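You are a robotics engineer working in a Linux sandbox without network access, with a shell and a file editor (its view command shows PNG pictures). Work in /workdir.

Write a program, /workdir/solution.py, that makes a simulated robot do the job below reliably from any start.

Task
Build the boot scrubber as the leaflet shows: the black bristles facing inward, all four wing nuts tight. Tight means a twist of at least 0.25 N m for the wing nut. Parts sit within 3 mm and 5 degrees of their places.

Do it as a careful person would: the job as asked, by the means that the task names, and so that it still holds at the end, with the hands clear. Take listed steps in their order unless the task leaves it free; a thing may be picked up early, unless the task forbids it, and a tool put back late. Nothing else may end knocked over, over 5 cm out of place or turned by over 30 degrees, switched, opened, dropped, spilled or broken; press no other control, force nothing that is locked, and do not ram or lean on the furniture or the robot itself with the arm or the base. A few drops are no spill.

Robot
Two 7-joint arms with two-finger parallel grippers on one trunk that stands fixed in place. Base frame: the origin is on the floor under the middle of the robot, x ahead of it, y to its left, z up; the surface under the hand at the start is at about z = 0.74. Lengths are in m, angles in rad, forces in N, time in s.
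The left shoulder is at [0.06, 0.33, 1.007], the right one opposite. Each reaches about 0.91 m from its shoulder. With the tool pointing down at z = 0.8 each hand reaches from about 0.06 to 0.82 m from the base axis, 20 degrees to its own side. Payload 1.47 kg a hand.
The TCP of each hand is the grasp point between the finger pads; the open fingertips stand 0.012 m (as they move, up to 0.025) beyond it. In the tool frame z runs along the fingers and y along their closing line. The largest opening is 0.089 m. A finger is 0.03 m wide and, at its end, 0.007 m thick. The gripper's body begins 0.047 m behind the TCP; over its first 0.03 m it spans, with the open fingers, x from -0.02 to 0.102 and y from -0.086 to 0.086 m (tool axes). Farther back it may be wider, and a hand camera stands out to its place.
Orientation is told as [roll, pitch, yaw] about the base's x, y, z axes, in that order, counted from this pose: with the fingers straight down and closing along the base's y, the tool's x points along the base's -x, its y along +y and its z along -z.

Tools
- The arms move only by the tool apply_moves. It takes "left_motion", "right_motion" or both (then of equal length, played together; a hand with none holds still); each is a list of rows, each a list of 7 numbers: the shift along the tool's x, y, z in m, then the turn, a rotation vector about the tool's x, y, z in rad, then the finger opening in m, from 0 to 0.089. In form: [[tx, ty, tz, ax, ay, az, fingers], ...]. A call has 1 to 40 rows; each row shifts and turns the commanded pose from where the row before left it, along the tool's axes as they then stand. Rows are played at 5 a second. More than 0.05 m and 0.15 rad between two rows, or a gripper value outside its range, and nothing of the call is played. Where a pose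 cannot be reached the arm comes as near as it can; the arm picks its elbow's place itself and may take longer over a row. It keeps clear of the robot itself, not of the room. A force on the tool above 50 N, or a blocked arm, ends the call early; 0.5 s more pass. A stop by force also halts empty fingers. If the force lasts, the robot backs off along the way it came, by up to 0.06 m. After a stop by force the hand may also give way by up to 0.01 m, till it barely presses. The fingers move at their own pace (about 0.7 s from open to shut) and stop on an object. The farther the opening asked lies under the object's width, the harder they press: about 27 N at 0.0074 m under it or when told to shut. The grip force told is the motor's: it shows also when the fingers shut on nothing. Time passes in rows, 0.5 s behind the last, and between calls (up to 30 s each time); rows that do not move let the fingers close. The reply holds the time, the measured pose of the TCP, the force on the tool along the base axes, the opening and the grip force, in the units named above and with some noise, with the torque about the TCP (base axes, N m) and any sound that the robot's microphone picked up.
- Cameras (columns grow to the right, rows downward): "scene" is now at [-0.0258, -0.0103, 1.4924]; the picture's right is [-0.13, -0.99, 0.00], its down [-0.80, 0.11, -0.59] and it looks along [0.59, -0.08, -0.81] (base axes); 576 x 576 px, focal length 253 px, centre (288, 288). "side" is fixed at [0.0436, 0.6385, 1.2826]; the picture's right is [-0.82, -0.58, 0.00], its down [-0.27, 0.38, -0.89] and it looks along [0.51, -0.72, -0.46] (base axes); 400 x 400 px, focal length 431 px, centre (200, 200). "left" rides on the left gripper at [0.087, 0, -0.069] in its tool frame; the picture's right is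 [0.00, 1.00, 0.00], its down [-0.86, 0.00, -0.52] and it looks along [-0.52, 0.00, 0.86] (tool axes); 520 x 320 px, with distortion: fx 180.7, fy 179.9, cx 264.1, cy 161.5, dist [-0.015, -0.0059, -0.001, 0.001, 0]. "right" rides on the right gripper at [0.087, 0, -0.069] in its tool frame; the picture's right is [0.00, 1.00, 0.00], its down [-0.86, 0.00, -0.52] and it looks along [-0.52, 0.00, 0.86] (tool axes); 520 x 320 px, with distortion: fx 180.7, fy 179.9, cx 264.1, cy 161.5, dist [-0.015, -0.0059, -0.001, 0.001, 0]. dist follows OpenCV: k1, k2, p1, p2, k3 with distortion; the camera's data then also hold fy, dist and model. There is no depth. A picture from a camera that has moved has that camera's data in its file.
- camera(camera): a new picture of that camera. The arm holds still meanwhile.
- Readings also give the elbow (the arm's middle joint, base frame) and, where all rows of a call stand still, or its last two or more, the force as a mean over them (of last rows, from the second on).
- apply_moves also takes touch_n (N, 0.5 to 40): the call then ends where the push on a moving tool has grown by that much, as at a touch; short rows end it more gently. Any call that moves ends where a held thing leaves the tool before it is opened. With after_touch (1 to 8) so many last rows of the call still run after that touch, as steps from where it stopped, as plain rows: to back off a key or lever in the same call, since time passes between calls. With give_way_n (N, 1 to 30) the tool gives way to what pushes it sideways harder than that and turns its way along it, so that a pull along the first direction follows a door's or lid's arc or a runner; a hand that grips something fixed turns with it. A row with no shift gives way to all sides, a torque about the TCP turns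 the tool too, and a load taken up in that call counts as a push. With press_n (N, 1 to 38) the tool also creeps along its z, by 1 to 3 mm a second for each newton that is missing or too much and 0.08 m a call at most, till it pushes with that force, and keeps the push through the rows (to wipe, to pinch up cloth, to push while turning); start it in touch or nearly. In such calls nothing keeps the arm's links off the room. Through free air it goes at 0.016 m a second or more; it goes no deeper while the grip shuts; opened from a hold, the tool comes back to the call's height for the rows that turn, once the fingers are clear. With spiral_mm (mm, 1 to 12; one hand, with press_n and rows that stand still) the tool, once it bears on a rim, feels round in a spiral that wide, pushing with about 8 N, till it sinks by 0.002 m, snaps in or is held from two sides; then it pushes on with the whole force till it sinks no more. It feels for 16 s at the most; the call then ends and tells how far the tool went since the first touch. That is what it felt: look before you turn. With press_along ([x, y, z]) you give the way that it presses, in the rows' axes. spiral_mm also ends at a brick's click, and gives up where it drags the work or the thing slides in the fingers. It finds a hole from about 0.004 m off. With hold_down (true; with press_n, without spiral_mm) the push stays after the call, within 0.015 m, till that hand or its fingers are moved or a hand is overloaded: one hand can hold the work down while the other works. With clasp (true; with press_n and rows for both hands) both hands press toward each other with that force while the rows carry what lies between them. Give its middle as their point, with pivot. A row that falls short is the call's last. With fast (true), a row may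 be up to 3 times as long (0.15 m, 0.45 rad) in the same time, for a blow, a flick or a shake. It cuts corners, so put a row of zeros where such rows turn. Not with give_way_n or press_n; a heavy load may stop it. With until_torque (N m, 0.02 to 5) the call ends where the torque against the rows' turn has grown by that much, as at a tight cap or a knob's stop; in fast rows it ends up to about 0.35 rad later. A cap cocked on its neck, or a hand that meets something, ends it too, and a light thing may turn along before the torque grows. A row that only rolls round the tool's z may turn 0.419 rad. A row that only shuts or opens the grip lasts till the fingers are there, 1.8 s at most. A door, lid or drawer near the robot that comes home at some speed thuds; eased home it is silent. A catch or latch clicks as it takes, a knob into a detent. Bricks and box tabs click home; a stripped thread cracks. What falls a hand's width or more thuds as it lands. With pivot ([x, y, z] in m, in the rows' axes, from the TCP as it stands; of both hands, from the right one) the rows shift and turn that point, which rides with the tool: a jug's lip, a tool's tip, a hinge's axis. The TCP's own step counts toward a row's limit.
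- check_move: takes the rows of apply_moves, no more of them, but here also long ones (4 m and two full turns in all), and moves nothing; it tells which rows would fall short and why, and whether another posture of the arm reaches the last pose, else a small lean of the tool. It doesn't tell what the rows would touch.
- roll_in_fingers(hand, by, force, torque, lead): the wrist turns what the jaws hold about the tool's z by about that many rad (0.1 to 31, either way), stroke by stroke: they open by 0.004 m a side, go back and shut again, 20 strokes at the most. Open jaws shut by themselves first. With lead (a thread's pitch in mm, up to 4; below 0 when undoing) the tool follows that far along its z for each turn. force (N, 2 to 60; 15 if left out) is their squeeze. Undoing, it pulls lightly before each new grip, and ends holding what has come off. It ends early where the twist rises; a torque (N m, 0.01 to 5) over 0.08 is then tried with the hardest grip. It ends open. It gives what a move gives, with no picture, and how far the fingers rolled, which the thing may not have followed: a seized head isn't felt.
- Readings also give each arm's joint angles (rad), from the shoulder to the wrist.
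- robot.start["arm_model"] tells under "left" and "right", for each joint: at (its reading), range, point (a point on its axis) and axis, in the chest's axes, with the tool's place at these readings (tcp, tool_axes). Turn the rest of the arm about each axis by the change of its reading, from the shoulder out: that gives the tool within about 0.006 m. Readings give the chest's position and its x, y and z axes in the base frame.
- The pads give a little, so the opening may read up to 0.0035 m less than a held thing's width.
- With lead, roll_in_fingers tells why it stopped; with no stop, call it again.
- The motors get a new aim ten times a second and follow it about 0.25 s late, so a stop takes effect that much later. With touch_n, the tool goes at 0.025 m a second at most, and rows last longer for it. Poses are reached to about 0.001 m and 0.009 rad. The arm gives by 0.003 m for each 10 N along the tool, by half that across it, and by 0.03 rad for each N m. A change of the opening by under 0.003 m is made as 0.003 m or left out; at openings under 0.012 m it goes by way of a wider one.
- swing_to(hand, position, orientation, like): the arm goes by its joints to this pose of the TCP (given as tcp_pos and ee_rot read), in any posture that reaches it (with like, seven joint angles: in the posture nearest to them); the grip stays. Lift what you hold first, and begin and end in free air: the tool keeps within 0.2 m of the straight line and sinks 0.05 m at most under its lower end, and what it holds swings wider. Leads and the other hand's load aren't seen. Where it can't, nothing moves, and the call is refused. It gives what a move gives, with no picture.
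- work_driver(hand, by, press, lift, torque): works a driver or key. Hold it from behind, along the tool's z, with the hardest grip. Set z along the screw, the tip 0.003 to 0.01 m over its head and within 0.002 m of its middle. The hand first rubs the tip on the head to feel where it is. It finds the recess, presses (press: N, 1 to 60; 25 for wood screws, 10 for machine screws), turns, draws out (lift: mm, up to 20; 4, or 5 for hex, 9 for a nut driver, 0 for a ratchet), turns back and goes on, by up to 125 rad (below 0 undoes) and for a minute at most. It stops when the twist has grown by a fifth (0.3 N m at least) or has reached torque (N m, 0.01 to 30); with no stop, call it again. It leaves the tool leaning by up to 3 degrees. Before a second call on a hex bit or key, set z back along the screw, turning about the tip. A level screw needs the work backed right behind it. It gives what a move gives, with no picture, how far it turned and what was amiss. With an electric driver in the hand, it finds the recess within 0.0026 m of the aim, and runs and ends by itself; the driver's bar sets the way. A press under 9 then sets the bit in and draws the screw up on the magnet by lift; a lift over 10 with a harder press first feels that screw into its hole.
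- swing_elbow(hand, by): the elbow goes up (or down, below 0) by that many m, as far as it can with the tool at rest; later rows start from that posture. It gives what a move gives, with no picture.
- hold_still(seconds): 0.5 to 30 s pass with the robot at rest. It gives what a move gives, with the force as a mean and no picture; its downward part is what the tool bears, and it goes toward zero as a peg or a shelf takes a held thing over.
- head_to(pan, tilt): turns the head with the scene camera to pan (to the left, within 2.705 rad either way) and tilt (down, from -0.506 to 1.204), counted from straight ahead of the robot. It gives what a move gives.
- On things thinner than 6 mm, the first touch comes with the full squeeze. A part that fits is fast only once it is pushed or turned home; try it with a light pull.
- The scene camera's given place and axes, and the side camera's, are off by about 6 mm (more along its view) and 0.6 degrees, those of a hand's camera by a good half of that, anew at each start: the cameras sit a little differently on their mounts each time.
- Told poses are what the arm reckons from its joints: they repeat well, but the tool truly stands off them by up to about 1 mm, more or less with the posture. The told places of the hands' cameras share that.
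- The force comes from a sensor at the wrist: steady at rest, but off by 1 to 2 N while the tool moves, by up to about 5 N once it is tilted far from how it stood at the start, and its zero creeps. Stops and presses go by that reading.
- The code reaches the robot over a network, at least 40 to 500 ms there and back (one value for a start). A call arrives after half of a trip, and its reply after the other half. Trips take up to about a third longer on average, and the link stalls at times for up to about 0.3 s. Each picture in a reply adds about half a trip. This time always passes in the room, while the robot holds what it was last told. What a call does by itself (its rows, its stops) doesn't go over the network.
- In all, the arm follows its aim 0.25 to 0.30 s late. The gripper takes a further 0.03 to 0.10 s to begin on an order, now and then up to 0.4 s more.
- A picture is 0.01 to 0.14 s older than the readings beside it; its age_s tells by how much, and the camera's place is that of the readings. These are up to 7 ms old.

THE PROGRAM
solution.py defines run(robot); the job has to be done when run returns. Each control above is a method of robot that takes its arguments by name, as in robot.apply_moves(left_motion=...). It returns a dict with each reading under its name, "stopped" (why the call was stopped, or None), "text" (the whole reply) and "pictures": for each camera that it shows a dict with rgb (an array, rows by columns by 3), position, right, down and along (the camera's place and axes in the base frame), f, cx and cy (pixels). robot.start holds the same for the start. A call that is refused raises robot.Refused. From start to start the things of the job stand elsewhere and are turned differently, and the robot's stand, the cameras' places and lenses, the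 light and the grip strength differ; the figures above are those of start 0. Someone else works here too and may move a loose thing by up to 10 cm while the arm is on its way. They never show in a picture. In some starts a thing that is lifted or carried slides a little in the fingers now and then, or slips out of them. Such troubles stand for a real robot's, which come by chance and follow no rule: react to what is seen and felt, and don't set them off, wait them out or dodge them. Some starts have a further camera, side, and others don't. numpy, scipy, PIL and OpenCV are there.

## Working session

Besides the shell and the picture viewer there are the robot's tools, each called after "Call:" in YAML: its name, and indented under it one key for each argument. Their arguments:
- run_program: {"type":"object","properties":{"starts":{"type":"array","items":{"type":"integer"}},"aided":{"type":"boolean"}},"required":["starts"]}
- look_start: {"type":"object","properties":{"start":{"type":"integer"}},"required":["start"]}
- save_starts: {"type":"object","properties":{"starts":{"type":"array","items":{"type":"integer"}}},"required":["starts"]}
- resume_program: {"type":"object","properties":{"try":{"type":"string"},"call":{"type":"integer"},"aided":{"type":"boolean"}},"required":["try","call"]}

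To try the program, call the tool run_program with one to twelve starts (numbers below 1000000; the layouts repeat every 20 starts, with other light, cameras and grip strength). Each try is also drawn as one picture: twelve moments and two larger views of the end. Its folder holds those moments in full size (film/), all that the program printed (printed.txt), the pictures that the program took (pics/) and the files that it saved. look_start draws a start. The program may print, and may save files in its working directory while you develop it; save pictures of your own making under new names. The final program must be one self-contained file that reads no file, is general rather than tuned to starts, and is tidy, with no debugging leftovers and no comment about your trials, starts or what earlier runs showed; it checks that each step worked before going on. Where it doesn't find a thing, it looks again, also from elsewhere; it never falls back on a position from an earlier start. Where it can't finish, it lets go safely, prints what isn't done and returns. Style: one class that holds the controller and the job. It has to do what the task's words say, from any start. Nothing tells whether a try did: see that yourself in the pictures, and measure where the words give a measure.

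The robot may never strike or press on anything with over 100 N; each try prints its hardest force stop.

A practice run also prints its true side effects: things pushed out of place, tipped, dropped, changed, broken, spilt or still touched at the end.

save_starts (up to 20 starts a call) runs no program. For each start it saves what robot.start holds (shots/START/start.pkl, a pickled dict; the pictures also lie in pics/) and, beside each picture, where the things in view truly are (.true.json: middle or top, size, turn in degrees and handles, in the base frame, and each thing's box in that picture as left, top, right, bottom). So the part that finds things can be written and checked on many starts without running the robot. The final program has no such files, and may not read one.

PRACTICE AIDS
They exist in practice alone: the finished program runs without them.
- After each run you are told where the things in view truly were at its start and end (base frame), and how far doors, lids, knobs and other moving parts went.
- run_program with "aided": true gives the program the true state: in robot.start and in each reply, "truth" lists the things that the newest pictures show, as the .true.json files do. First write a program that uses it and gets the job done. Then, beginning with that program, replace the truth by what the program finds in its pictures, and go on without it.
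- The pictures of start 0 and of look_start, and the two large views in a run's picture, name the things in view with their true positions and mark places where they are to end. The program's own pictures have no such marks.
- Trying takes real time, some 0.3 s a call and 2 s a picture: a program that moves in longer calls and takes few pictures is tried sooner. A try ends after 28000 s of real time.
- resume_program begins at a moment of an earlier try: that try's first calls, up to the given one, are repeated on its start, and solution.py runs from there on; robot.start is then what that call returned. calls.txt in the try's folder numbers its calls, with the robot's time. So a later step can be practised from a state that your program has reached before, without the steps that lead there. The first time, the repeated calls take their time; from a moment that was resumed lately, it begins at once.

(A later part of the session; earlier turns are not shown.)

Call:
run_program:
  starts: [0,2,3,5]
  aided: true

```text
start 0: the program ran to its end; ended at 943 s after 539 calls; force stops 0; side effects: none; picture: runs/010_start0/film.png
truly, at the start (base frame, m): scrubber frame middle [0.481, -0.053, 0.794], turned -1.0 degrees; sole brush middle [0.565, 0.186, 0.761], turned -85.0 degrees; side brush middle [0.574, 0.291, 0.76], turned -78.0 degrees; sole brush middle [0.552, -0.247, 0.761], turned 98.0 degrees; side brush middle [0.693, -0.387, 0.76], turned -120.0 degrees; mud bar middle [0.392, 0.214, 0.766], turned -101.0 degrees; wing nut middle [0.663, -0.006, 0.751], turned -67.0 degrees; wing nut middle [0.347, -0.342, 0.751], turned 59.0 degrees; wing nut middle [0.343, -0.233, 0.751], turned -80.0 degrees; wing nut middle [0.408,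 -0.5, 0.751], turned 67.0 degrees; slotted rest middle [0.392, 0.214, 0.748], turned -101.0 degrees; peg board middle [0.399, -0.305, 0.748], turned -90.0 degrees; scrubber leaflet middle [0.837, 0.055, 0.873], turned -79.0 degrees
truly, at the end (base frame, m): scrubber frame middle [0.479, -0.055, 0.794], turned 0.0 degrees; sole brush middle [0.449, -0.042, 0.773], turned 180.0 degrees; side brush middle [0.388, -0.041, 0.812], turned -1.0 degrees; sole brush middle [0.511, -0.043, 0.773], turned 179.0 degrees; side brush middle [0.571, -0.044, 0.812], turned 179.0 degrees; mud bar middle [0.478, -0.152, 0.774], turned 180.0 degrees; wing nut middle [0.663, -0.006, 0.751], turned -67.0 degrees; wing nut middle [0.347, -0.342, 0.751], turned 59.0 degrees; wing nut middle [0.374, -0.106, 0.843], turned -62.0 degrees; wing nut middle [0.408, -0.5, 0.751], turned 67.0 degrees; peg board middle [0.399, -0.305, 0.748], turned -90.0 degrees; slotted rest middle [0.392, 0.214, 0.748], turned -101.0 degrees
Not finished: a nut did not tighten

start 2: the program ran to its end; ended at 677 s after 425 calls; force stops 0; side effects: none; picture: runs/010_start2/film.png
truly, at the start (base frame, m): scrubber frame middle [0.483, 0.077, 0.794], turned -98.0 degrees; sole brush middle [0.481, 0.286, 0.761], turned -89.0 degrees; side brush middle [0.554, 0.439, 0.76], turned 49.0 degrees; sole brush middle [0.581, -0.16, 0.761], turned 80.0 degrees; side brush middle [0.443, -0.392, 0.76], turned 2.0 degrees; mud bar middle [0.381, 0.401, 0.766], turned -97.0 degrees; wing nut middle [0.517, -0.245, 0.751], turned -62.0 degrees; wing nut middle [0.315, 0.19, 0.751], turned -80.0 degrees; wing nut middle [0.305, -0.263, 0.751], turned -96.0 degrees; wing nut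 middle [0.388, -0.13, 0.759], turned -176.0 degrees; peg board middle [0.365, -0.214, 0.748], turned -92.0 degrees; slotted rest middle [0.381, 0.401, 0.748], turned -97.0 degrees
truly, at the end (base frame, m): scrubber frame middle [0.474, 0.079, 0.794], turned -98.0 degrees; sole brush middle [0.491, 0.109, 0.773], turned -98.0 degrees; side brush middle [0.554, 0.439, 0.76], turned 49.0 degrees; sole brush middle [0.483, 0.047, 0.773], turned 83.0 degrees; side brush middle [0.443, -0.392, 0.76], turned 2.0 degrees; mud bar middle [0.4, 0.101, 0.775], turned -109.0 degrees; wing nut middle [0.517, -0.245, 0.751], turned -62.0 degrees; wing nut middle [0.315, 0.19, 0.751], turned -80.0 degrees; wing nut middle [0.305, -0.263, 0.751], turned -96.0 degrees; wing nut middle [0.388, -0.13, 0.759], turned -176.0 degrees; slotted rest middle [0.381, 0.401, 0.748], turned -97.0 degrees; peg board middle [0.365, -0.214, 0.748], turned -92.0 degrees
Not finished: there is no way to take the mud bar

start 3: the program ran to its end; ended at 1200 s after 752 calls; force stops 0; side effects: none; picture: runs/010_start3/film.png
truly, at the start (base frame, m): scrubber frame middle [0.45, 0.029, 0.794], turned -81.0 degrees; sole brush middle [0.432, 0.269, 0.761], turned -93.0 degrees; side brush middle [0.563, 0.384, 0.76], turned 70.0 degrees; sole brush middle [0.449, -0.191, 0.761], turned -87.0 degrees; side brush middle [0.531, -0.319, 0.76], turned -131.0 degrees; mud bar middle [0.282, 0.321, 0.766], turned -99.0 degrees; wing nut middle [0.27, -0.007, 0.751], turned -146.0 degrees; wing nut middle [0.299, -0.225, 0.759], turned 0.0 degrees; wing nut middle [0.255, -0.168, 0.751], turned 83.0 degrees; wing nut middle [0.373, -0.349, 0.751], turned 66.0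 degrees; peg board middle [0.299, -0.255, 0.748], turned -90.0 degrees; slotted rest middle [0.282, 0.321, 0.748], turned -99.0 degrees; scrubber leaflet middle [0.745, 0.061, 0.873], turned -80.0 degrees
truly, at the end (base frame, m): scrubber frame middle [0.447, 0.029, 0.794], turned -81.0 degrees; sole brush middle [0.454, 0.062, 0.773], turned -81.0 degrees; side brush middle [0.563, 0.384, 0.76], turned 70.0 degrees; sole brush middle [0.464, 0.001, 0.773], turned -82.0 degrees; side brush middle [0.531, -0.319, 0.76], turned -131.0 degrees; mud bar middle [0.353, 0.012, 0.79], turned -80.0 degrees; wing nut middle [0.27, -0.007, 0.751], turned -146.0 degrees; wing nut middle [0.299, -0.225, 0.759], turned 0.0 degrees; wing nut middle [0.255, -0.168, 0.751], turned 83.0 degrees; wing nut middle [0.373, -0.349, 0.751], turned 66.0 degrees; slotted rest middle [0.282, 0.321, 0.748], turned -99.0 degrees; peg board middle [0.299, -0.255, 0.748], turned -90.0 degrees
Not finished: a mud bar would not go into its place

start 5: the program ran to its end; ended at 567 s after 286 calls; force stops 0; side effects: none; picture: runs/010_start5/film.png
truly, at the start (base frame, m): scrubber frame middle [0.434, 0.049, 0.794], turned -90.0 degrees; sole brush middle [0.375, 0.295, 0.761], turned 4.0 degrees; side brush middle [0.527, 0.371, 0.76], turned -54.0 degrees; sole brush middle [0.485, -0.134, 0.761], turned -88.0 degrees; side brush middle [0.45, -0.26, 0.76], turned 84.0 degrees; mud bar middle [0.285, 0.328, 0.766], turned -99.0 degrees; wing nut middle [0.41, -0.436, 0.751], turned -64.0 degrees; wing nut middle [0.447, -0.341, 0.751], turned -139.0 degrees; wing nut middle [0.264, -0.102, 0.751], turned -74.0 degrees; wing nut middle [0.377,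 -0.363, 0.751], turned 0.0 degrees; peg board middle [0.299, -0.255, 0.748], turned -90.0 degrees; slotted rest middle [0.285, 0.328, 0.748], turned -99.0 degrees
truly, at the end (base frame, m): scrubber frame middle [0.434, 0.049, 0.794], turned -90.0 degrees; sole brush middle [0.447, 0.081, 0.773], turned -90.0 degrees; side brush middle [0.527, 0.371, 0.76], turned -54.0 degrees; sole brush middle [0.438, 0.017, 0.793], turned -90.0 degrees; side brush middle [0.45, -0.26, 0.76], turned 84.0 degrees; mud bar middle [0.285, 0.328, 0.766], turned -99.0 degrees; wing nut middle [0.41, -0.436, 0.751], turned -64.0 degrees; wing nut middle [0.447, -0.341, 0.751], turned -139.0 degrees; wing nut middle [0.264, -0.102, 0.751], turned -74.0 degrees; wing nut middle [0.377, -0.363, 0.751], turned 0.0 degrees; slotted rest middle [0.285, 0.328, 0.748], turned -99.0 degrees; peg board middle [0.299, -0.255, 0.748], turned -90.0 degrees
Not finished: a sole brush would not go into its place
```

```bash
cd /workdir; ls; ls dev dev/src; wc -l dev/src/*.py dev/devtail.py; ls runs | tail -20; ls runs/010_start0
```

```text
dev
pics
runs
shots
solution.py
start0
view
dev:
__pycache__
build.py
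cal.pkl
cal0.py
cal0_left.npy
cal0_right.npy
cal1.npy
cal1.py
cal1l.npy
cam.py
col.pkl
col3.pkl
crop.py
data.py
devtail.py
lf.py
mk.sh
mlib.py
mlib2.py
mont.py
ov1.py
ov2.py
ov3.py
sol.py
src
survey.py
t_cal.py
t_col.py
t_col2.py
t_col3.py
t_dim.py
t_em.py
t_fing.py
t_glob.py
t_glob2.py
t_loc.py
t_mask.py
t_ov.py
t_plan.py
t_reach.py
t_scene.py
t_z.py
tl.py
v1.py
v2.py
v3.py
v4.py
v5.py
xlib.py

dev/src:
00_head.py
10_shapes.py
20_pictures.py
30_search.py
40_plan.py
50_job.py
  101 dev/src/00_head.py
  143 dev/src/10_shapes.py
  142 dev/src/20_pictures.py
  200 dev/src/30_search.py
  146 dev/src/40_plan.py
  618 dev/src/50_job.py
   75 dev/devtail.py
 1425 total
007_start33
007_start34
007_start36
007_start37
008_start2
008_start4
009_start1
009_start12
009_start13
009_start14
009_start16
009_start2
009_start3
009_start4
009_start5
009_start8
010_start0
010_start2
010_start3
010_start5
calls.txt
film
film.png
log.txt
pics
printed.txt
solution.py
```

```bash
cd /workdir/dev; cat src/00_head.py src/10_shapes.py
```

```text
"""Builds the boot scrubber: sole brushes, mud bar, side brushes, then four wing nuts."""
import functools
import itertools
from types import SimpleNamespace as Record

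import cv2
import numpy as np
from scipy import ndimage
from scipy.optimize import least_squares
from scipy.spatial import KDTree
from scipy.spatial.transform import Rotation

TABLE = 0.74                        # height of the bench top
SIDE = {"left": 1, "right": -1}
UP = np.array([0.0, 0.0, 1.0])
HAND_DOWN = np.diag([-1.0, 1.0, -1.0])

# How surfaces look. Bare steel is METAL where it mirrors the sky and MIRROR where it mirrors the bench.
BENCH, WOOD, FIBRE, BLACK, METAL, MIRROR, PLATE, ORANGE, PAPER, ROOM, UNSEEN = range(11)
# look, share; then against the bench: log brightness, spread; redness, its slope, spread; yellowness, spread
TINTS = [
    (BENCH, 0.8, 0.0, 0.16, 1.0, -0.35, 0.07, 0.0, 0.011),
    (BENCH, 0.2, -0.6, 0.45, 1.2, -0.35, 0.18, 0.0, 0.022),
    (WOOD, 0.5, 0.48, 0.17, 0.97, -1.2, 0.19, 0.058, 0.021),
    (WOOD, 0.3, -0.4, 0.4, 1.76, -0.65, 0.2, 0.067, 0.02),
    (WOOD, 0.2, -1.2, 0.35, 2.45, -0.55, 0.3, 0.096, 0.05),
    (FIBRE, 1.0, -0.65, 0.4, 1.85, -0.75, 0.28, 0.125, 0.046),
    (BLACK, 0.8, -2.0, 0.45, 0.1, 0.0, 0.22, 0.0, 0.04),
    (BLACK, 0.2, -1.2, 0.5, 0.8, 0.0, 0.5, 0.0, 0.05),
    (METAL, 0.55, 0.5, 0.3, 0.08, -0.1, 0.17, 0.008, 0.015),
    (METAL, 0.45, -0.5, 0.5, 0.15, 0.0, 0.25, 0.04, 0.04),
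    (MIRROR, 0.8, -0.65, 0.4, 1.1, -1.0, 0.4, 0.01, 0.027),
    (MIRROR, 0.2, -1.0, 0.5, 0.2, 0.0, 0.35, 0.06, 0.05),
    (PLATE, 0.85, -0.45, 0.35, -0.14, 0.0, 0.14, 0.092, 0.032),
    (PLATE, 0.15, -2.0, 0.5, 0.1, 0.0, 0.35, 0.09, 0.08),
    (ORANGE, 0.9, -0.05, 0.3, 1.42, -0.75, 0.18, 0.0, 0.018),
    (ORANGE, 0.1, -1.7, 0.35, 2.1, 0.0, 0.5, -0.1, 0.08),
    (PAPER, 0.6, 0.6, 0.25, 0.09, -0.1, 0.1, 0.02, 0.012),
    (PAPER, 0.4, -0.5, 0.6, 0.35, 0.1, 0.4, 0.035, 0.03),
]


# ---------------------------------------------------------------- poses

def spin(rotation_vector):
    if np.ndim(rotation_vector) == 1:
        return cv2.Rodrigues(np.array(rotation_vector, float))[0]
    return Rotation.from_rotvec(rotation_vector).as_matrix()


def pose(point=(0, 0, 0), axes=np.eye(3)):
    result = np.eye(4)
    result[:3, :3], result[:3, 3] = axes, point
    return result


def flat(x, y, z, yaw=0.0):
    return pose((x, y, z), spin(UP * yaw))


def shifted(place, by):
    return pose(place[:3, 3] + by, place[:3, :3])


def nudged(place, change):
    """The pose shifted by change[:3] and turned by change[3:], both in its own axes."""
    return place @ pose(change[:3], spin(change[3:6]))


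def carry(place, points):
    return points @ place[:3, :3].T + place[:3, 3]


def unit(vectors):
    return vectors / (np.linalg.norm(vectors, axis=-1, keepdims=True) + 1e-12)


def inverse(place):
    return pose(-place[:3, 3] @ place[:3, :3], place[:3, :3].T)


def tilt(place):
    return np.arccos(np.clip(place[2, 2], -1, 1))


def wrap(angle):
    return (angle + np.pi) % (2 * np.pi) - np.pi


def swing(start, end):
    """The smallest rotation vector that takes one direction to another."""
    normal = start[[1, 2, 0]] * end[[2, 0, 1]] - start[[2, 0, 1]] * end[[1, 2, 0]]
    return unit(normal) * np.arctan2(np.linalg.norm(normal), start @ end)


def gap(a, b):
    """Distance and angle between two poses."""
    cosine = (np.trace(a[:3, :3].T @ b[:3, :3]) - 1) / 2
    return np.linalg.norm(a[:3, 3] - b[:3, 3]), np.arccos(np.clip(cosine, -1, 1))


# ---------------------------------------------------------------- shapes (drawn in mm)

def prism(outline, low, high, look, order=(0, 1, 2), crisp=True):
    """A convex solid: the outline swept from low to high, its axes then put in that order."""
    n = len(outline)
    corners = np.array([(*q, z) for z in (low, high) for q in outline])[:, order] / 1000
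    faces = [list(range(n)), list(range(n, 2 * n))]
    faces += [[i, (i + 1) % n, (i + 1) % n + n, i + n] for i in range(n)]
    first = corners[[face[:3] for face in faces]]
    normals = unit(np.cross(first[:, 1] - first[:, 0], first[:, 2] - first[:, 1]))
    normals *= np.sign(((first[:, 0] - corners.mean(0)) * normals).sum(1))[:, None]
    edges = [edge for i in range(n) for edge in (
        (i, (i + 1) % n, 0, i + 2), (i + n, (i + 1) % n + n, 1, i + 2), (i, i + n, i + 2, (i - 1) % n + 2))]
    wire = np.vstack([np.linspace(corners[a], corners[b], 2 + int(np.linalg.norm(corners[a] - corners[b]) / 0.02))
                      for a, b, _, _ in edges])
    return Record(corners=corners, faces=faces, edges=edges, wire=np.unique(wire, axis=0), normals=normals,
                  offsets=(normals * first[:, 0]).sum(1), look=look, crisp=crisp)


def block(x, y, z, look, crisp=True):
    return prism([(x[0], y[0]), (x[1], y[0]), (x[1], y[1]), (x[0], y[1])], *z, look, crisp=crisp)


def rod(x, y, radius, z, look, crisp=True, sides=16):
    angles = np.arange(sides) * 2 * np.pi / sides
    return prism(np.c_[x + radius * np.cos(angles), y + radius * np.sin(angles)], *z, look, crisp=crisp)


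def depth_in(solid, points):
    return (solid.offsets - points @ solid.normals.T).min(-1)


def hidden(points, eye, solids):
    """Which of the points the solids hide from the eye."""
    sight = eye - points
    start = points + unit(sight) * 0.0006
    result = np.zeros(len(points), bool)
    for solid in solids:
        rate = sight @ solid.normals.T + 1e-12
        crossing = (solid.offsets - start @ solid.normals.T) / rate
        result |= np.where(rate < 0, crossing, 0).max(1) < np.where(rate > 0, crossing, 1).min(1)
    return result


def skin(solids, spacing):
    """Evenly spread surface points with their normals, areas and looks."""
    rows = []
    for solid in solids:
        for face, normal in zip(solid.faces, solid.normals):
            ring = solid.corners[face]
            along = unit(ring[1] - ring[0])
            basis = np.array([along, np.cross(normal, along)])
            plane = (ring - ring[0]) @ basis.T
            size = np.ptp(plane, axis=0)
            counts = np.maximum(np.round(size / spacing), 1).astype(int)
            grid = plane.min(0) + (np.indices(counts).reshape(2, -1).T + 0.5) * size / counts
            points = ring[0] + grid @ basis
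            keep = depth_in(solid, points) > -1e-6
            for other in solids:
                if other is not solid:
                    keep &= depth_in(other, points + normal * 0.0002) < 0
            rows += [(*q, *normal, np.prod(size / counts), solid.look) for q in points[keep]]
    rows = np.array(rows, np.float32)
    return Record(points=rows[:, :3], normals=rows[:, 3:6], areas=rows[:, 6], looks=rows[:, 7].astype(int))


def seams(solids, spacing):
    """Points along the crisp edges, with the edges' directions and their two faces' normals."""
    rows, creased = [], []
    for solid in (solid for solid in solids if solid.crisp):
        for a, b, one, two in solid.edges:
            start, step = solid.corners[a], solid.corners[b] - solid.corners[a]
            length = np.linalg.norm(step)
            count = max(round(length / spacing), int(length > 0.001))
            rows += [(start + step * (i + 0.5) / count, unit(step), solid.normals[one], solid.normals[two])
                     for i in range(count)]
            creased += [solid.look != PLATE and solid.normals[one] @ solid.normals[two] < 0.3] * count
    points, tangents, one, two = np.array(rows).reshape(-1, 4, 3).transpose(1, 0, 2)
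    return Record(points=points, tangents=tangents, faces=np.array([one, two]), creased=np.array(creased))


def shape(solids, spacing, seam_spacing=0.004, rolls=(0,)):
    """A thing's model. rolls are the angles about its x, in degrees, at which it can lie on the bench."""
    corners = np.vstack([solid.corners for solid in solids])
    return Record(solids=solids, corners=corners, middle=(corners.min(0) + corners.max(0)) / 2,
                  size=np.ptp(corners, axis=0), skin=skin(solids, spacing), seams=seams(solids, seam_spacing),
                  cloud=np.vstack([corners, skin(solids, max(spacing / 3, 0.005)).points]), sights=None,
                  hull=[block(*zip(corners.min(0) * 1000, corners.max(0) * 1000), BLACK)],
                  attitudes=spin(np.outer(np.radians(rolls), (1, 0, 0))))


def make_shapes():
    """The things on the bench. Each has x along its length and stands on z = 0."""
    both = (-1, 1)
    frame = [block((-124.8, 99.6), (-134.5, 134.5), (3, 11.3), PLATE)]
    for a, b in itertools.product(both, both):
        frame += [rod(74 * a, 31 * b, 3, (11, 32), METAL, sides=8),
                  rod(65 * a, 105 * b, 9.7, (11, 51), PLATE, sides=12),
                  rod(65 * a, 105 * b, 3.5, (51, 108), METAL, sides=8),
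                  block(sorted((-110 + 4 * a, -110 + 11 * a)), sorted((59 * b, 79 * b)), (11, 39), PLATE)]
    frame += [block((-114, -106), sorted((72 * b, 79 * b)), (11, 39), PLATE, False) for b in both]
    sole = [block((-90, 90), (-25, 25), (0, 18), WOOD), block((-57, 57), (-22, 22), (18, 42), FIBRE, False)]
    sole += [rod(74 * a, 0, 4.35, (-0.05, 18.05), BLACK) for a in both]
    side = [block((-90, 90), (-14, 14), (0, 40), WOOD), block((-45, 45), (14, 42), (3, 37), BLACK, False)]
    side += [rod(65 * a, 0, 4.35, (-0.05, 40.05), BLACK) for a in both]
    wing = np.array([(6, 10), (11, 18.5), (14, 20.5), (18, 21), (20.5, 15), (17, 8), (9, 3)])
    nut = [rod(0, 0, 9, (0, 10), METAL), rod(0, 0, 4, (-0.05, 10.05), BLACK, sides=12)]
    nut += [prism(wing * (a, 1), -2, 2, METAL, (0, 2, 1)) for a in both]
    board = [block((-115, 115), (-25, 25), (0, 8), ORANGE)]
    board += [rod(x, 0, 3, (8, 17), ORANGE, False, 6) for x in (-90, -30, 30, 90)]
    rest = [block((-50, 50), sorted((4 * a, 25 * a)), (0, 16), ORANGE) for a in both]
    leaflet = [prism([(0, 0), (135, 265), (137, 264), (2, 0)], -210, 210, PAPER, (2, 0, 1))]
    return {"frame": shape(frame, 0.02), "sole brush": shape(sole, 0.011, rolls=(0, 90, 180)),
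            "side brush": shape(side, 0.011, rolls=(0, 90, -90)),
            "mud bar": shape([block((-70, 70), (-3, 3), (0, 45), METAL)], 0.008, rolls=(0, 90)),
            "wing nut": shape(nut, 0.0028, 0.002, rolls=(0, 90, 123)), "peg board": shape(board, 0.013),
            "rest": shape(rest, 0.011), "leaflet": shape(leaflet, 0.03, 0.01)}


SHAPES = make_shapes()


def fingertip(width):
    """How far the fingers reach beyond the TCP at that opening."""
    return np.sqrt(0.055 ** 2 - (0.035465 - (0.0889 - width) / 2) ** 2) - 0.030039


def finger_solids(width):
    tip, inner = fingertip(width) * 1000, width * 500
    outlines = [[(0, 0), (7, 0), (7, -17), (0, -17)], [(0, -17), (11, -17), (11, -42), (0, -42)],
                [(0, -42), (14, -40), (42, -74), (42, -95), (3, -95)]]
    return [prism((np.array(outline) + (inner, tip)) * (side, 1), -half, half, BLACK, (2, 0, 1))
            for outline, half in zip(outlines, (14, 15, 16)) for side in (-1, 1)]


@functools.lru_cache(None)
def hand_solids(millimetres):
    """The fingers at that opening, then the palm, the camera, the gripper's body and the wrist, in the tool's axes."""
    return finger_solids(millimetres / 1000) + [
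        block((-22, 22), (-54, 54), (-80, -46), BLACK), block((60, 110), (-27, 27), (-115, -53), BLACK),
        block((-44, 70), (-56, 56), (-190, -80), BLACK), block((-64, 64), (-64, 64), (-310, -190), BLACK)]
```

```bash
cd /workdir/dev; cat src/20_pictures.py src/30_search.py
```

```text
# ---------------------------------------------------------------- pictures

def make_view(name, picture, correction):
    """A picture, freed of lens distortion, with its camera. The told place is kept apart from the corrected one."""
    left, _, right = np.linalg.svd(np.array([picture["right"], picture["down"], picture["along"]], float).T)
    told = pose(picture["position"], left @ right)
    focal = np.array([picture["f"], picture.get("fy", picture["f"])])
    centre = np.array([picture["cx"], picture["cy"]]) - 0.5
    rgb = picture["rgb"].astype(np.float32)
    matrix = np.array([[focal[0], 0, centre[0]], [0, focal[1], centre[1]], [0, 0, 1]])
    maps = cv2.initUndistortRectifyMap(matrix, np.array(picture.get("dist", np.zeros(5)), float), None, matrix,
                                       rgb.shape[1::-1], cv2.CV_32FC1)
    rgb = cv2.remap(rgb, *maps, cv2.INTER_CUBIC, borderMode=cv2.BORDER_REPLICATE).clip(0, 255)
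    return Record(name=name, rgb=rgb, told=told, place=nudged(told, correction), focal=focal, centre=centre,
                  tints=None, screens=[], blind=np.zeros(rgb.shape[:2], np.uint8))


def project(view, points, place=None):
    place = view.place if place is None else place
    local = (points - place[:3, 3]) @ place[:3, :3]
    return local[..., :2] / np.maximum(local[..., 2:], 0.005) * view.focal + view.centre


def ground(view, pixels, height):
    """Where the rays of these pixels come to that height."""
    rays = ((pixels - view.centre) / view.focal) @ view.place[:3, :2].T + view.place[:3, 2]
    return view.place[:3, 3] + rays * ((height - view.place[2, 3]) / np.minimum(rays[..., 2], -0.02))[..., None]


def sample(image, pixels, blend=cv2.INTER_LINEAR):
    """The image at a table of pixels, 0 outside it."""
    return cv2.remap(image, pixels.astype(np.float32), None, blend)


def paint(image, view, solid, place, value):
    """Fills the solid's outline in the image."""
    points = carry(place, solid.wire)
    points = points[(points - view.place[:3, 3]) @ view.place[:3, 2] > 0.02]
    if len(points) > 2:
        pixels = np.round(project(view, points) * 4).astype(np.int32)
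        cv2.fillConvexPoly(image, cv2.convexHull(pixels), int(value), shift=2)


def mask_hand(view, tool, width):
    """Marks the part of a hand camera's picture that the hand itself fills."""
    view.screens = [(hand_solids(round(width * 1000))[:6], tool)]
    for solid in view.screens[0][0]:
        paint(view.blind, view, solid, tool, 1)
    view.blind[-14:] = 1
    view.blind = cv2.dilate(view.blind, np.ones((3, 3), np.uint8))


def expected_looks(view, bench, things):
    """What each pixel should show if the things are where they are believed to be."""
    looks = np.full(view.blind.shape, ROOM, np.uint8)
    paint(looks, view, bench, np.eye(4), BENCH)
    layers = []
    for thing in things:
        for solid in SHAPES[thing.kind].solids:
            corners = carry(thing.place, solid.corners)
            distance = np.linalg.norm(corners.mean(0) - view.place[:3, 3])
            layers.append((corners[:, 2].max() > TABLE + 0.013, -distance, solid, thing.place))
    for *_, solid, place in sorted(layers, key=lambda layer: layer[:2]):
        paint(looks, view, solid, place, solid.look)
    looks[view.blind > 0] = UNSEEN
    return looks


def find_edges(view, model, place, reach, screens=()):
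    """Pairs the model's visible edge points with the picture's edges, up to reach pixels off."""
    eye = carry(inverse(place), view.place[:3, 3])
    facing = (model.seams.faces * unit(eye - model.seams.points)).sum(2)
    keep = (facing[0] * facing[1] < 0) | ((facing.min(0) > 0.15) & model.seams.creased)
    keep[keep] = ~hidden(model.seams.points[keep], eye, model.solids)
    points, tangents = model.seams.points[keep], model.seams.tangents[keep]
    world = carry(place, points)
    keep = (world - view.place[:3, 3]) @ view.place[:3, 2] > 0.02
    for solids, stand in view.screens + [(SHAPES[other.kind].solids, other.place) for other in screens]:
        back = inverse(stand)
        keep &= ~hidden(carry(back, world), carry(back, view.place[:3, 3]), solids)
    pixels = project(view, world)
    along = unit(project(view, carry(place, points + tangents * 0.0005)) - pixels)
    keep &= np.all((pixels > 5) & (pixels < np.array(view.blind.shape[::-1]) - (6, 14)), 1)
    if not keep.any():
        return None
    points, pixels, along = points[keep], pixels[keep], along[keep]
    across = along[:, ::-1] * (1, -1)
    steps = np.arange(-reach - 1.5, reach + 1.51, 0.25)
    line = pixels[:, None] + across[:, None] * steps[:, None]
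    profile = np.mean([sample(view.rgb, line + along[:, None] * k, cv2.INTER_CUBIC) for k in (-0.7, 0, 0.7)], 0)
    slope = ndimage.gaussian_filter1d(profile, 2.2, axis=1, order=1) * 4
    strength = np.linalg.norm(slope, axis=2)
    peak = (strength >= np.roll(strength, 1, 1)) & (strength > np.roll(strength, -1, 1)) & (abs(steps) <= reach)
    best = (strength * peak * np.exp(-(steps / reach) ** 2)).argmax(1)
    rows = np.arange(len(best))
    before, top, after = (strength[rows, np.clip(best + k, 0, len(steps) - 1)] for k in (-1, 0, 1))
    offset = steps[best] + 0.125 * (before - after) / np.minimum(before - 2 * top + after, -1e-6)
    weight = np.clip((top / np.sqrt(profile[rows, best].mean(1).clip(0) + 20) - 0.4) / 1.2, 0, 1) * peak[rows, best]
    return Record(view=view, points=points, pixels=pixels + across * offset[:, None] * peak[rows, best, None],
                  across=across, weight=weight, rising=np.sign(slope[rows, best].sum(1)))


def fit_edges(views, model, place, spread, reaches=(4, 2.5, 1.5), screens=(), mount=None):
    """Fits a pose to the edges in the views. spread is how far each of its six parts may be off.

    With mount = (correction, spread) the camera's place on its mount is fitted too. Gives the
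    pose, the share of its edge points that the pictures bear out, and the camera's correction.
    """
    correction, mount_spread = mount or (np.zeros(6), np.zeros(6))
    spreads = np.r_[spread, mount_spread, 0.2]
    free = spreads > 0
    change = np.zeros(13)

    def spell_out(values):
        change[free] = values * spreads[free]
        return nudged(place, change)

    def misses(values):
        now = spell_out(values)
        return np.concatenate([
            ((project(e.view, carry(now, e.points), nudged(e.view.told, correction + change[6:12]) if mount else None)
              - e.pixels) * e.across).sum(1) + change[12] * e.rising for e in edges])

    def cost(values):
        miss = misses(values)
        return np.r_[weight * np.sign(miss) * np.sqrt(np.log1p((miss / softness) ** 2)), values]

    values, support = np.zeros(free.sum()), 0.0
    for reach in reaches:
        edges = [find_edges(view, model, spell_out(values), reach, screens) for view in views]
        edges = [e for e in edges if e]
        if not edges:
            break
        weight, softness = np.concatenate([e.weight for e in edges]), reach / 3
        values = least_squares(cost, values, method="lm", diff_step=None, xtol=1e-3, ftol=1e-4, max_nfev=150).x
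        support = np.mean((abs(misses(values)) < 0.8) & (weight > 0.1))
        if mount:
            for view in views:
                view.place = nudged(view.told, correction + change[6:12])
    return spell_out(values), support, correction + change[6:12]


# ---------------------------------------------------------------- finding things

INSIDE, HALO = 150, 60              # points by which a pose is judged, on the thing and beside it


def colours(view):
    """Log brightness, red over blue and green over blue of every pixel."""
    logs = np.log(cv2.GaussianBlur(view.rgb, (0, 0), 0.7) + 6)
    return logs.mean(2), logs[..., 0] - logs[..., 2], logs[..., 1] - logs[..., 2]


def against_bench(view, expected):
    """Brightness, redness and yellowness of every pixel, measured against the bench round it."""
    light, red, green = colours(view)
    warm = (red > 0.22) & (light > 3.0)
    if (warm & (expected == BENCH)).sum() > 500:
        warm &= expected == BENCH
    usual, abstain = [], np.indices(warm[4::8, 4::8].shape).sum(0) % 3 * 9 - 9     # evens out in a median
    for values, fallback in ((light, 4.6), (red, 0.56), (green - 0.6 * red, 0.0)):
        middle = np.median(values[warm]) if warm.any() else fallback
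        coarse = np.where(warm[4::8, 4::8], values[4::8, 4::8], middle + abstain)
        coarse = ndimage.gaussian_filter(ndimage.median_filter(coarse, 13), 1.5)
        usual.append(cv2.resize(coarse.astype(np.float32), warm.shape[::-1]))
    return light - usual[0], red / np.maximum(usual[1], 0.25), green - 0.6 * red - usual[2]


def tint_odds(view, expected):
    """The log likelihood of each look at every pixel."""
    light, redness, yellow = against_bench(view, expected)
    tints = list(TINTS)
    if (expected == PLATE).sum() > 300:
        light1, red1, yellow1 = (np.median(c[expected == PLATE]) for c in (light, redness, yellow))
        tints.append((PLATE, 1.0, light1, 0.35, red1, 0.0, 0.14, yellow1, 0.025))
    odds = np.full((UNSEEN + 1, *light.shape), 0.5, np.float32)
    for look, share, light1, spread1, red1, slope, spread2, yellow1, spread3 in tints:
        off = ((light - light1) / spread1) ** 2 + ((redness - red1 - slope * (light - light1)) / spread2) ** 2
        off = 1 / (1 + (off + ((yellow - yellow1) / spread3) ** 2) / 5) ** 2
        odds[look] += share / (spread1 * spread2 * spread3) * off * off
    grain = cv2.GaussianBlur(abs(light - cv2.GaussianBlur(light, (0, 0), 1.5)), (0, 0), 2.5)
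    odds[FIBRE] *= np.clip(grain / 0.05, 0.3, 2) ** 2
    odds[ROOM] = odds[[BLACK, METAL, PLATE, PAPER]].max(0)
    return np.log(odds)


def evidence(view, model, bench, things):
    """For each look of the model: how much better it explains a pixel than what is known already."""
    expected = expected_looks(view, bench, things)
    if view.tints is None:
        view.tints = tint_odds(view, expected)
    known = np.take_along_axis(view.tints, expected[None].astype(int), 0)[0]
    known = np.where(expected == METAL, np.maximum(known, view.tints[MIRROR]), known)
    border = cv2.morphologyEx(expected, cv2.MORPH_GRADIENT, np.ones((5, 5), np.uint8)) > 0
    ceiling = np.where(border | (expected == ROOM) | (expected == PAPER), 0.8, 3)
    gains = np.zeros((PAPER + 1, *expected.shape), np.float32)
    for look in {*model.skin.looks, *[MIRROR] * (METAL in model.skin.looks)}:
        gains[look] = np.clip(view.tints[look] - known, -3, ceiling) * (expected != UNSEEN)
    gains[:, [0, -1]] = gains[:, :, [0, -1]] = 0
    return Record(view=view, gains=gains)


def sights(model, directions=300):
    """For viewing directions all round: an even choice of the skin points seen, and a halo of points just beside them."""
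    if model.sights is None:
        steps = np.arange(directions)
        height, angle = 1 - (2 * steps + 1) / directions, steps * np.pi * (3 - 5 ** 0.5)
        rays = np.c_[np.sqrt(1 - height ** 2)[:, None] * np.c_[np.cos(angle), np.sin(angle)], height]
        hide = model.skin
        beside = hide.points + hide.normals * (0.003 + model.size[0] / 25)
        chosen, areas = [], []
        for ray in rays:
            seen = hide.areas * np.maximum(hide.normals @ ray, 0)
            seen[seen > 0] *= ~hidden(hide.points[seen > 0], ray * 10, model.solids)
            clear = ~hidden(beside - ray, ray * 1000, model.solids) * (1.01 - abs(hide.normals @ ray))
            chosen.append(np.r_[spread_over(seen, INSIDE), spread_over(clear, HALO) + len(beside)])
            areas.append(seen.sum() / INSIDE)
        chosen = np.array(chosen)
        model.sights = Record(rays=rays.astype(np.float32), chosen=chosen % len(beside), areas=np.array(areas),
                              points=np.vstack([hide.points, beside]).astype(np.float32)[chosen])
    return model.sights


def spread_over(weights, count):
    total = np.cumsum(weights)
    return np.searchsorted(total, (np.arange(count) + 0.5) / count * total[-1])


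def match(clues, model, places, distances):
    """How well each pose explains the pictures: the summed gain, and the area it was summed over."""
    table, total, covered = sights(model), 0, 0
    axes, origins = places[:, :3, :3].astype(np.float32), places[:, :3, 3].astype(np.float32)
    for clue, usual in zip(clues, distances):
        camera = clue.view.place.astype(np.float32)
        eye = np.einsum("nij,ni->nj", axes, camera[:3, 3] - origins) - model.middle.astype(np.float32)
        sight = unit(eye)
        direction = (sight @ table.rays.T).argmax(1)
        chosen = table.chosen[direction]
        points = table.points[direction] @ (axes.transpose(0, 2, 1) @ camera[:3, :3])
        points += ((origins - camera[:3, 3]) @ camera[:3, :3])[:, None]
        looks = model.skin.looks[chosen]
        if METAL in model.skin.looks:
            rise = (2 * (sight @ model.skin.normals.T) * (axes[:, 2] @ model.skin.normals.T)
                    - (sight * axes[:, 2]).sum(1)[:, None])
            mirrors = (np.take_along_axis(rise, chosen, 1) < -0.05) & (np.arange(INSIDE + HALO) < INSIDE)
            looks = np.where((looks == METAL) & mirrors, MIRROR, looks)
        depth = np.maximum(points[..., 2], 0.005)
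        pixel = [(points[..., k] / depth * float(clue.view.focal[k]) + float(clue.view.centre[k] + 0.5))
                 .clip(0, clue.gains.shape[2 - k] - 1).astype(np.int32) for k in (0, 1)]
        gains = clue.gains[looks, pixel[1], pixel[0]]
        area = table.areas[direction] * (usual / np.linalg.norm(eye, axis=1)) ** 2
        total += (gains[:, :INSIDE].sum(1) - gains[:, INSIDE:].clip(0).sum(1) * INSIDE / HALO) * area
        covered += (gains[:, :INSIDE] != 0).sum(1) * area
    return total, covered


def guess_places(clues, model, attitudes, floors, near, radius, rng):
    """Poses in those attitudes, on those floors, each with a point of its skin on a pixel that favours it."""
    count = len(attitudes)
    axes = Rotation.from_rotvec(np.outer(rng.uniform(0, 2 * np.pi, count), UP)).as_matrix() @ attitudes
    heights = floors - (axes[:, 2] @ model.corners.T).min(1)
    spots = []
    for clue in clues:
        best = cv2.blur(clue.gains.max(0), (2, 2))
        pixels = np.argwhere(best > 1.2)[:, ::-1]
        inside = np.linalg.norm(ground(clue.view, pixels, near[2])[:, :2] - near[:2], axis=1) < radius
        if inside.sum() > 3:
            spots.append((clue.view, pixels[inside]))
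    if not spots:
        return np.zeros((0, 4, 4))
    candidates = rng.integers(len(model.skin.points), size=(count, 4))
    facing = np.einsum("nj,nkj->nk", axes[:, 2], model.skin.normals[candidates]).argmax(1)
    anchors = np.einsum("nij,nj->ni", axes, model.skin.points[candidates[np.arange(count), facing]])
    places = np.tile(np.eye(4), (count, 1, 1))
    places[:, :3, :3] = axes
    for k, (view, pixels) in enumerate(spots):
        part = slice(k, None, len(spots))
        chosen = pixels[rng.integers(len(pixels), size=len(heights[part]))]
        places[part, :3, 3] = ground(view, chosen, heights[part] + anchors[part, 2]) - anchors[part]
    return places


def climb(clues, model, places, freedom, rng, lines=40):
    """Improves the best of the poses by ever smaller random steps; freedom holds the six step sizes."""
    middle = np.median(places[:, :3, 3], axis=0)
    distances = [np.linalg.norm(clue.view.place[:3, 3] - middle) for clue in clues]
    marks = np.concatenate([match(clues, model, places[k:k + 2000], distances)[0] for k in range(0, len(places), 2000)])
    brood = 8 * np.count_nonzero(freedom)
    for scale in 0.72 ** np.arange(10):
        places = places[np.argsort(-marks)[:max(3, round(lines * scale))]]
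        steps = rng.normal(size=(len(places), brood, 6)) * freedom * scale
        steps *= rng.random(steps.shape) < 0.6
        steps[:, 0] = 0
        steps, young = steps.reshape(-1, 6), np.repeat(places, brood, 0)
        centres = young[:, :3, :3] @ model.middle + young[:, :3, 3] + steps[:, :3]
        young[:, :3, :3] = spin(np.outer(steps[:, 5], UP)) @ young[:, :3, :3] @ spin(steps[:, 3:] * (1, 1, 0))
        young[:, :3, 3] = centres - young[:, :3, :3] @ model.middle
        sunk = TABLE - 0.002 - (young[:, 2, :3] @ model.corners.T).min(1) - young[:, 2, 3]
        young[:, 2, 3] += np.maximum(sunk, 0)
        marks, areas = match(clues, model, young, distances)
        best = marks.reshape(-1, brood).argmax(1) + brood * np.arange(len(places))
        places, marks, areas = young[best], marks[best], areas[best]
    best = marks.argmax()
    return Record(place=places[best], mark=marks[best] / len(clues) * 1e6, quality=marks[best] / (areas[best] + 1e-9))


def locate(views, kind, near, radius, bench, others, rng, floors, loose=False):
    """The best pose for a thing of that kind round a point: upright on one of the floors or, if loose, in any way."""
    model, count = SHAPES[kind], 8000 if loose else 3000
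    clues = [evidence(view, model, bench, others) for view in views]
    attitudes, floors = np.tile(np.eye(3), (count, 1, 1)), rng.choice(floors, count)
    step, turn = model.size[0] / 12, 0.2 if model.size[0] > 0.1 else 0.5
    freedom = np.array([step, step, step / 2, 0.35, 0.6 * turn, turn]) * (1, 1, loose, loose, loose, 1)
    if loose:
        astray = rng.normal(size=(count, 3)) * (rng.random((count, 1)) < 0.4) * (0.6, 0.3, 0)
        attitudes = spin(astray) @ rng.choice(model.attitudes, count)
    places = guess_places(clues, model, attitudes, floors, near, radius, rng)
    places = places[inside_bench(bench, places[:, :3, :3] @ model.middle + places[:, :3, 3]) > 0]
    return climb(clues, model, places, freedom, rng) if len(places) else None


def inside_bench(bench, points):
    """How far within the bench's outline the points lie."""
    return (bench.offsets[2:] - points @ bench.normals[2:].T).min(-1)


def find_bench(view):
    """The bench top as a solid: the rectangle round the wood-coloured part of its plane."""
    x, y = np.meshgrid(np.arange(0, 1.4, 0.005), np.arange(-1.2, 1.2, 0.005), indexing="ij")
    light, red, _ = colours(view)
    warm = sample(((red > 0.22) & (light > 3.4)).astype(np.float32), project(view, np.dstack([x, y, x * 0 + TABLE])))
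    warm = cv2.morphologyEx((warm > 0.5).astype(np.uint8), cv2.MORPH_CLOSE, np.ones((5, 5), np.uint8))
    groups, count = ndimage.label(cv2.morphologyEx(warm, cv2.MORPH_OPEN, np.ones((21, 21), np.uint8)))
    sizes = np.bincount(groups.ravel(), minlength=2)
    top = np.isin(groups, 1 + np.flatnonzero(sizes[1:] > 0.3 * sizes[1:].max()))
    if not count:
        return None
    outline = cv2.boxPoints(cv2.minAreaRect(np.c_[x[top], y[top]].astype(np.float32) * 1000))
    outline = outline - unit(outline - outline.mean(0)) * 20.0
    return prism(outline.astype(float), TABLE * 1000 - 1, TABLE * 1000, BENCH)
```

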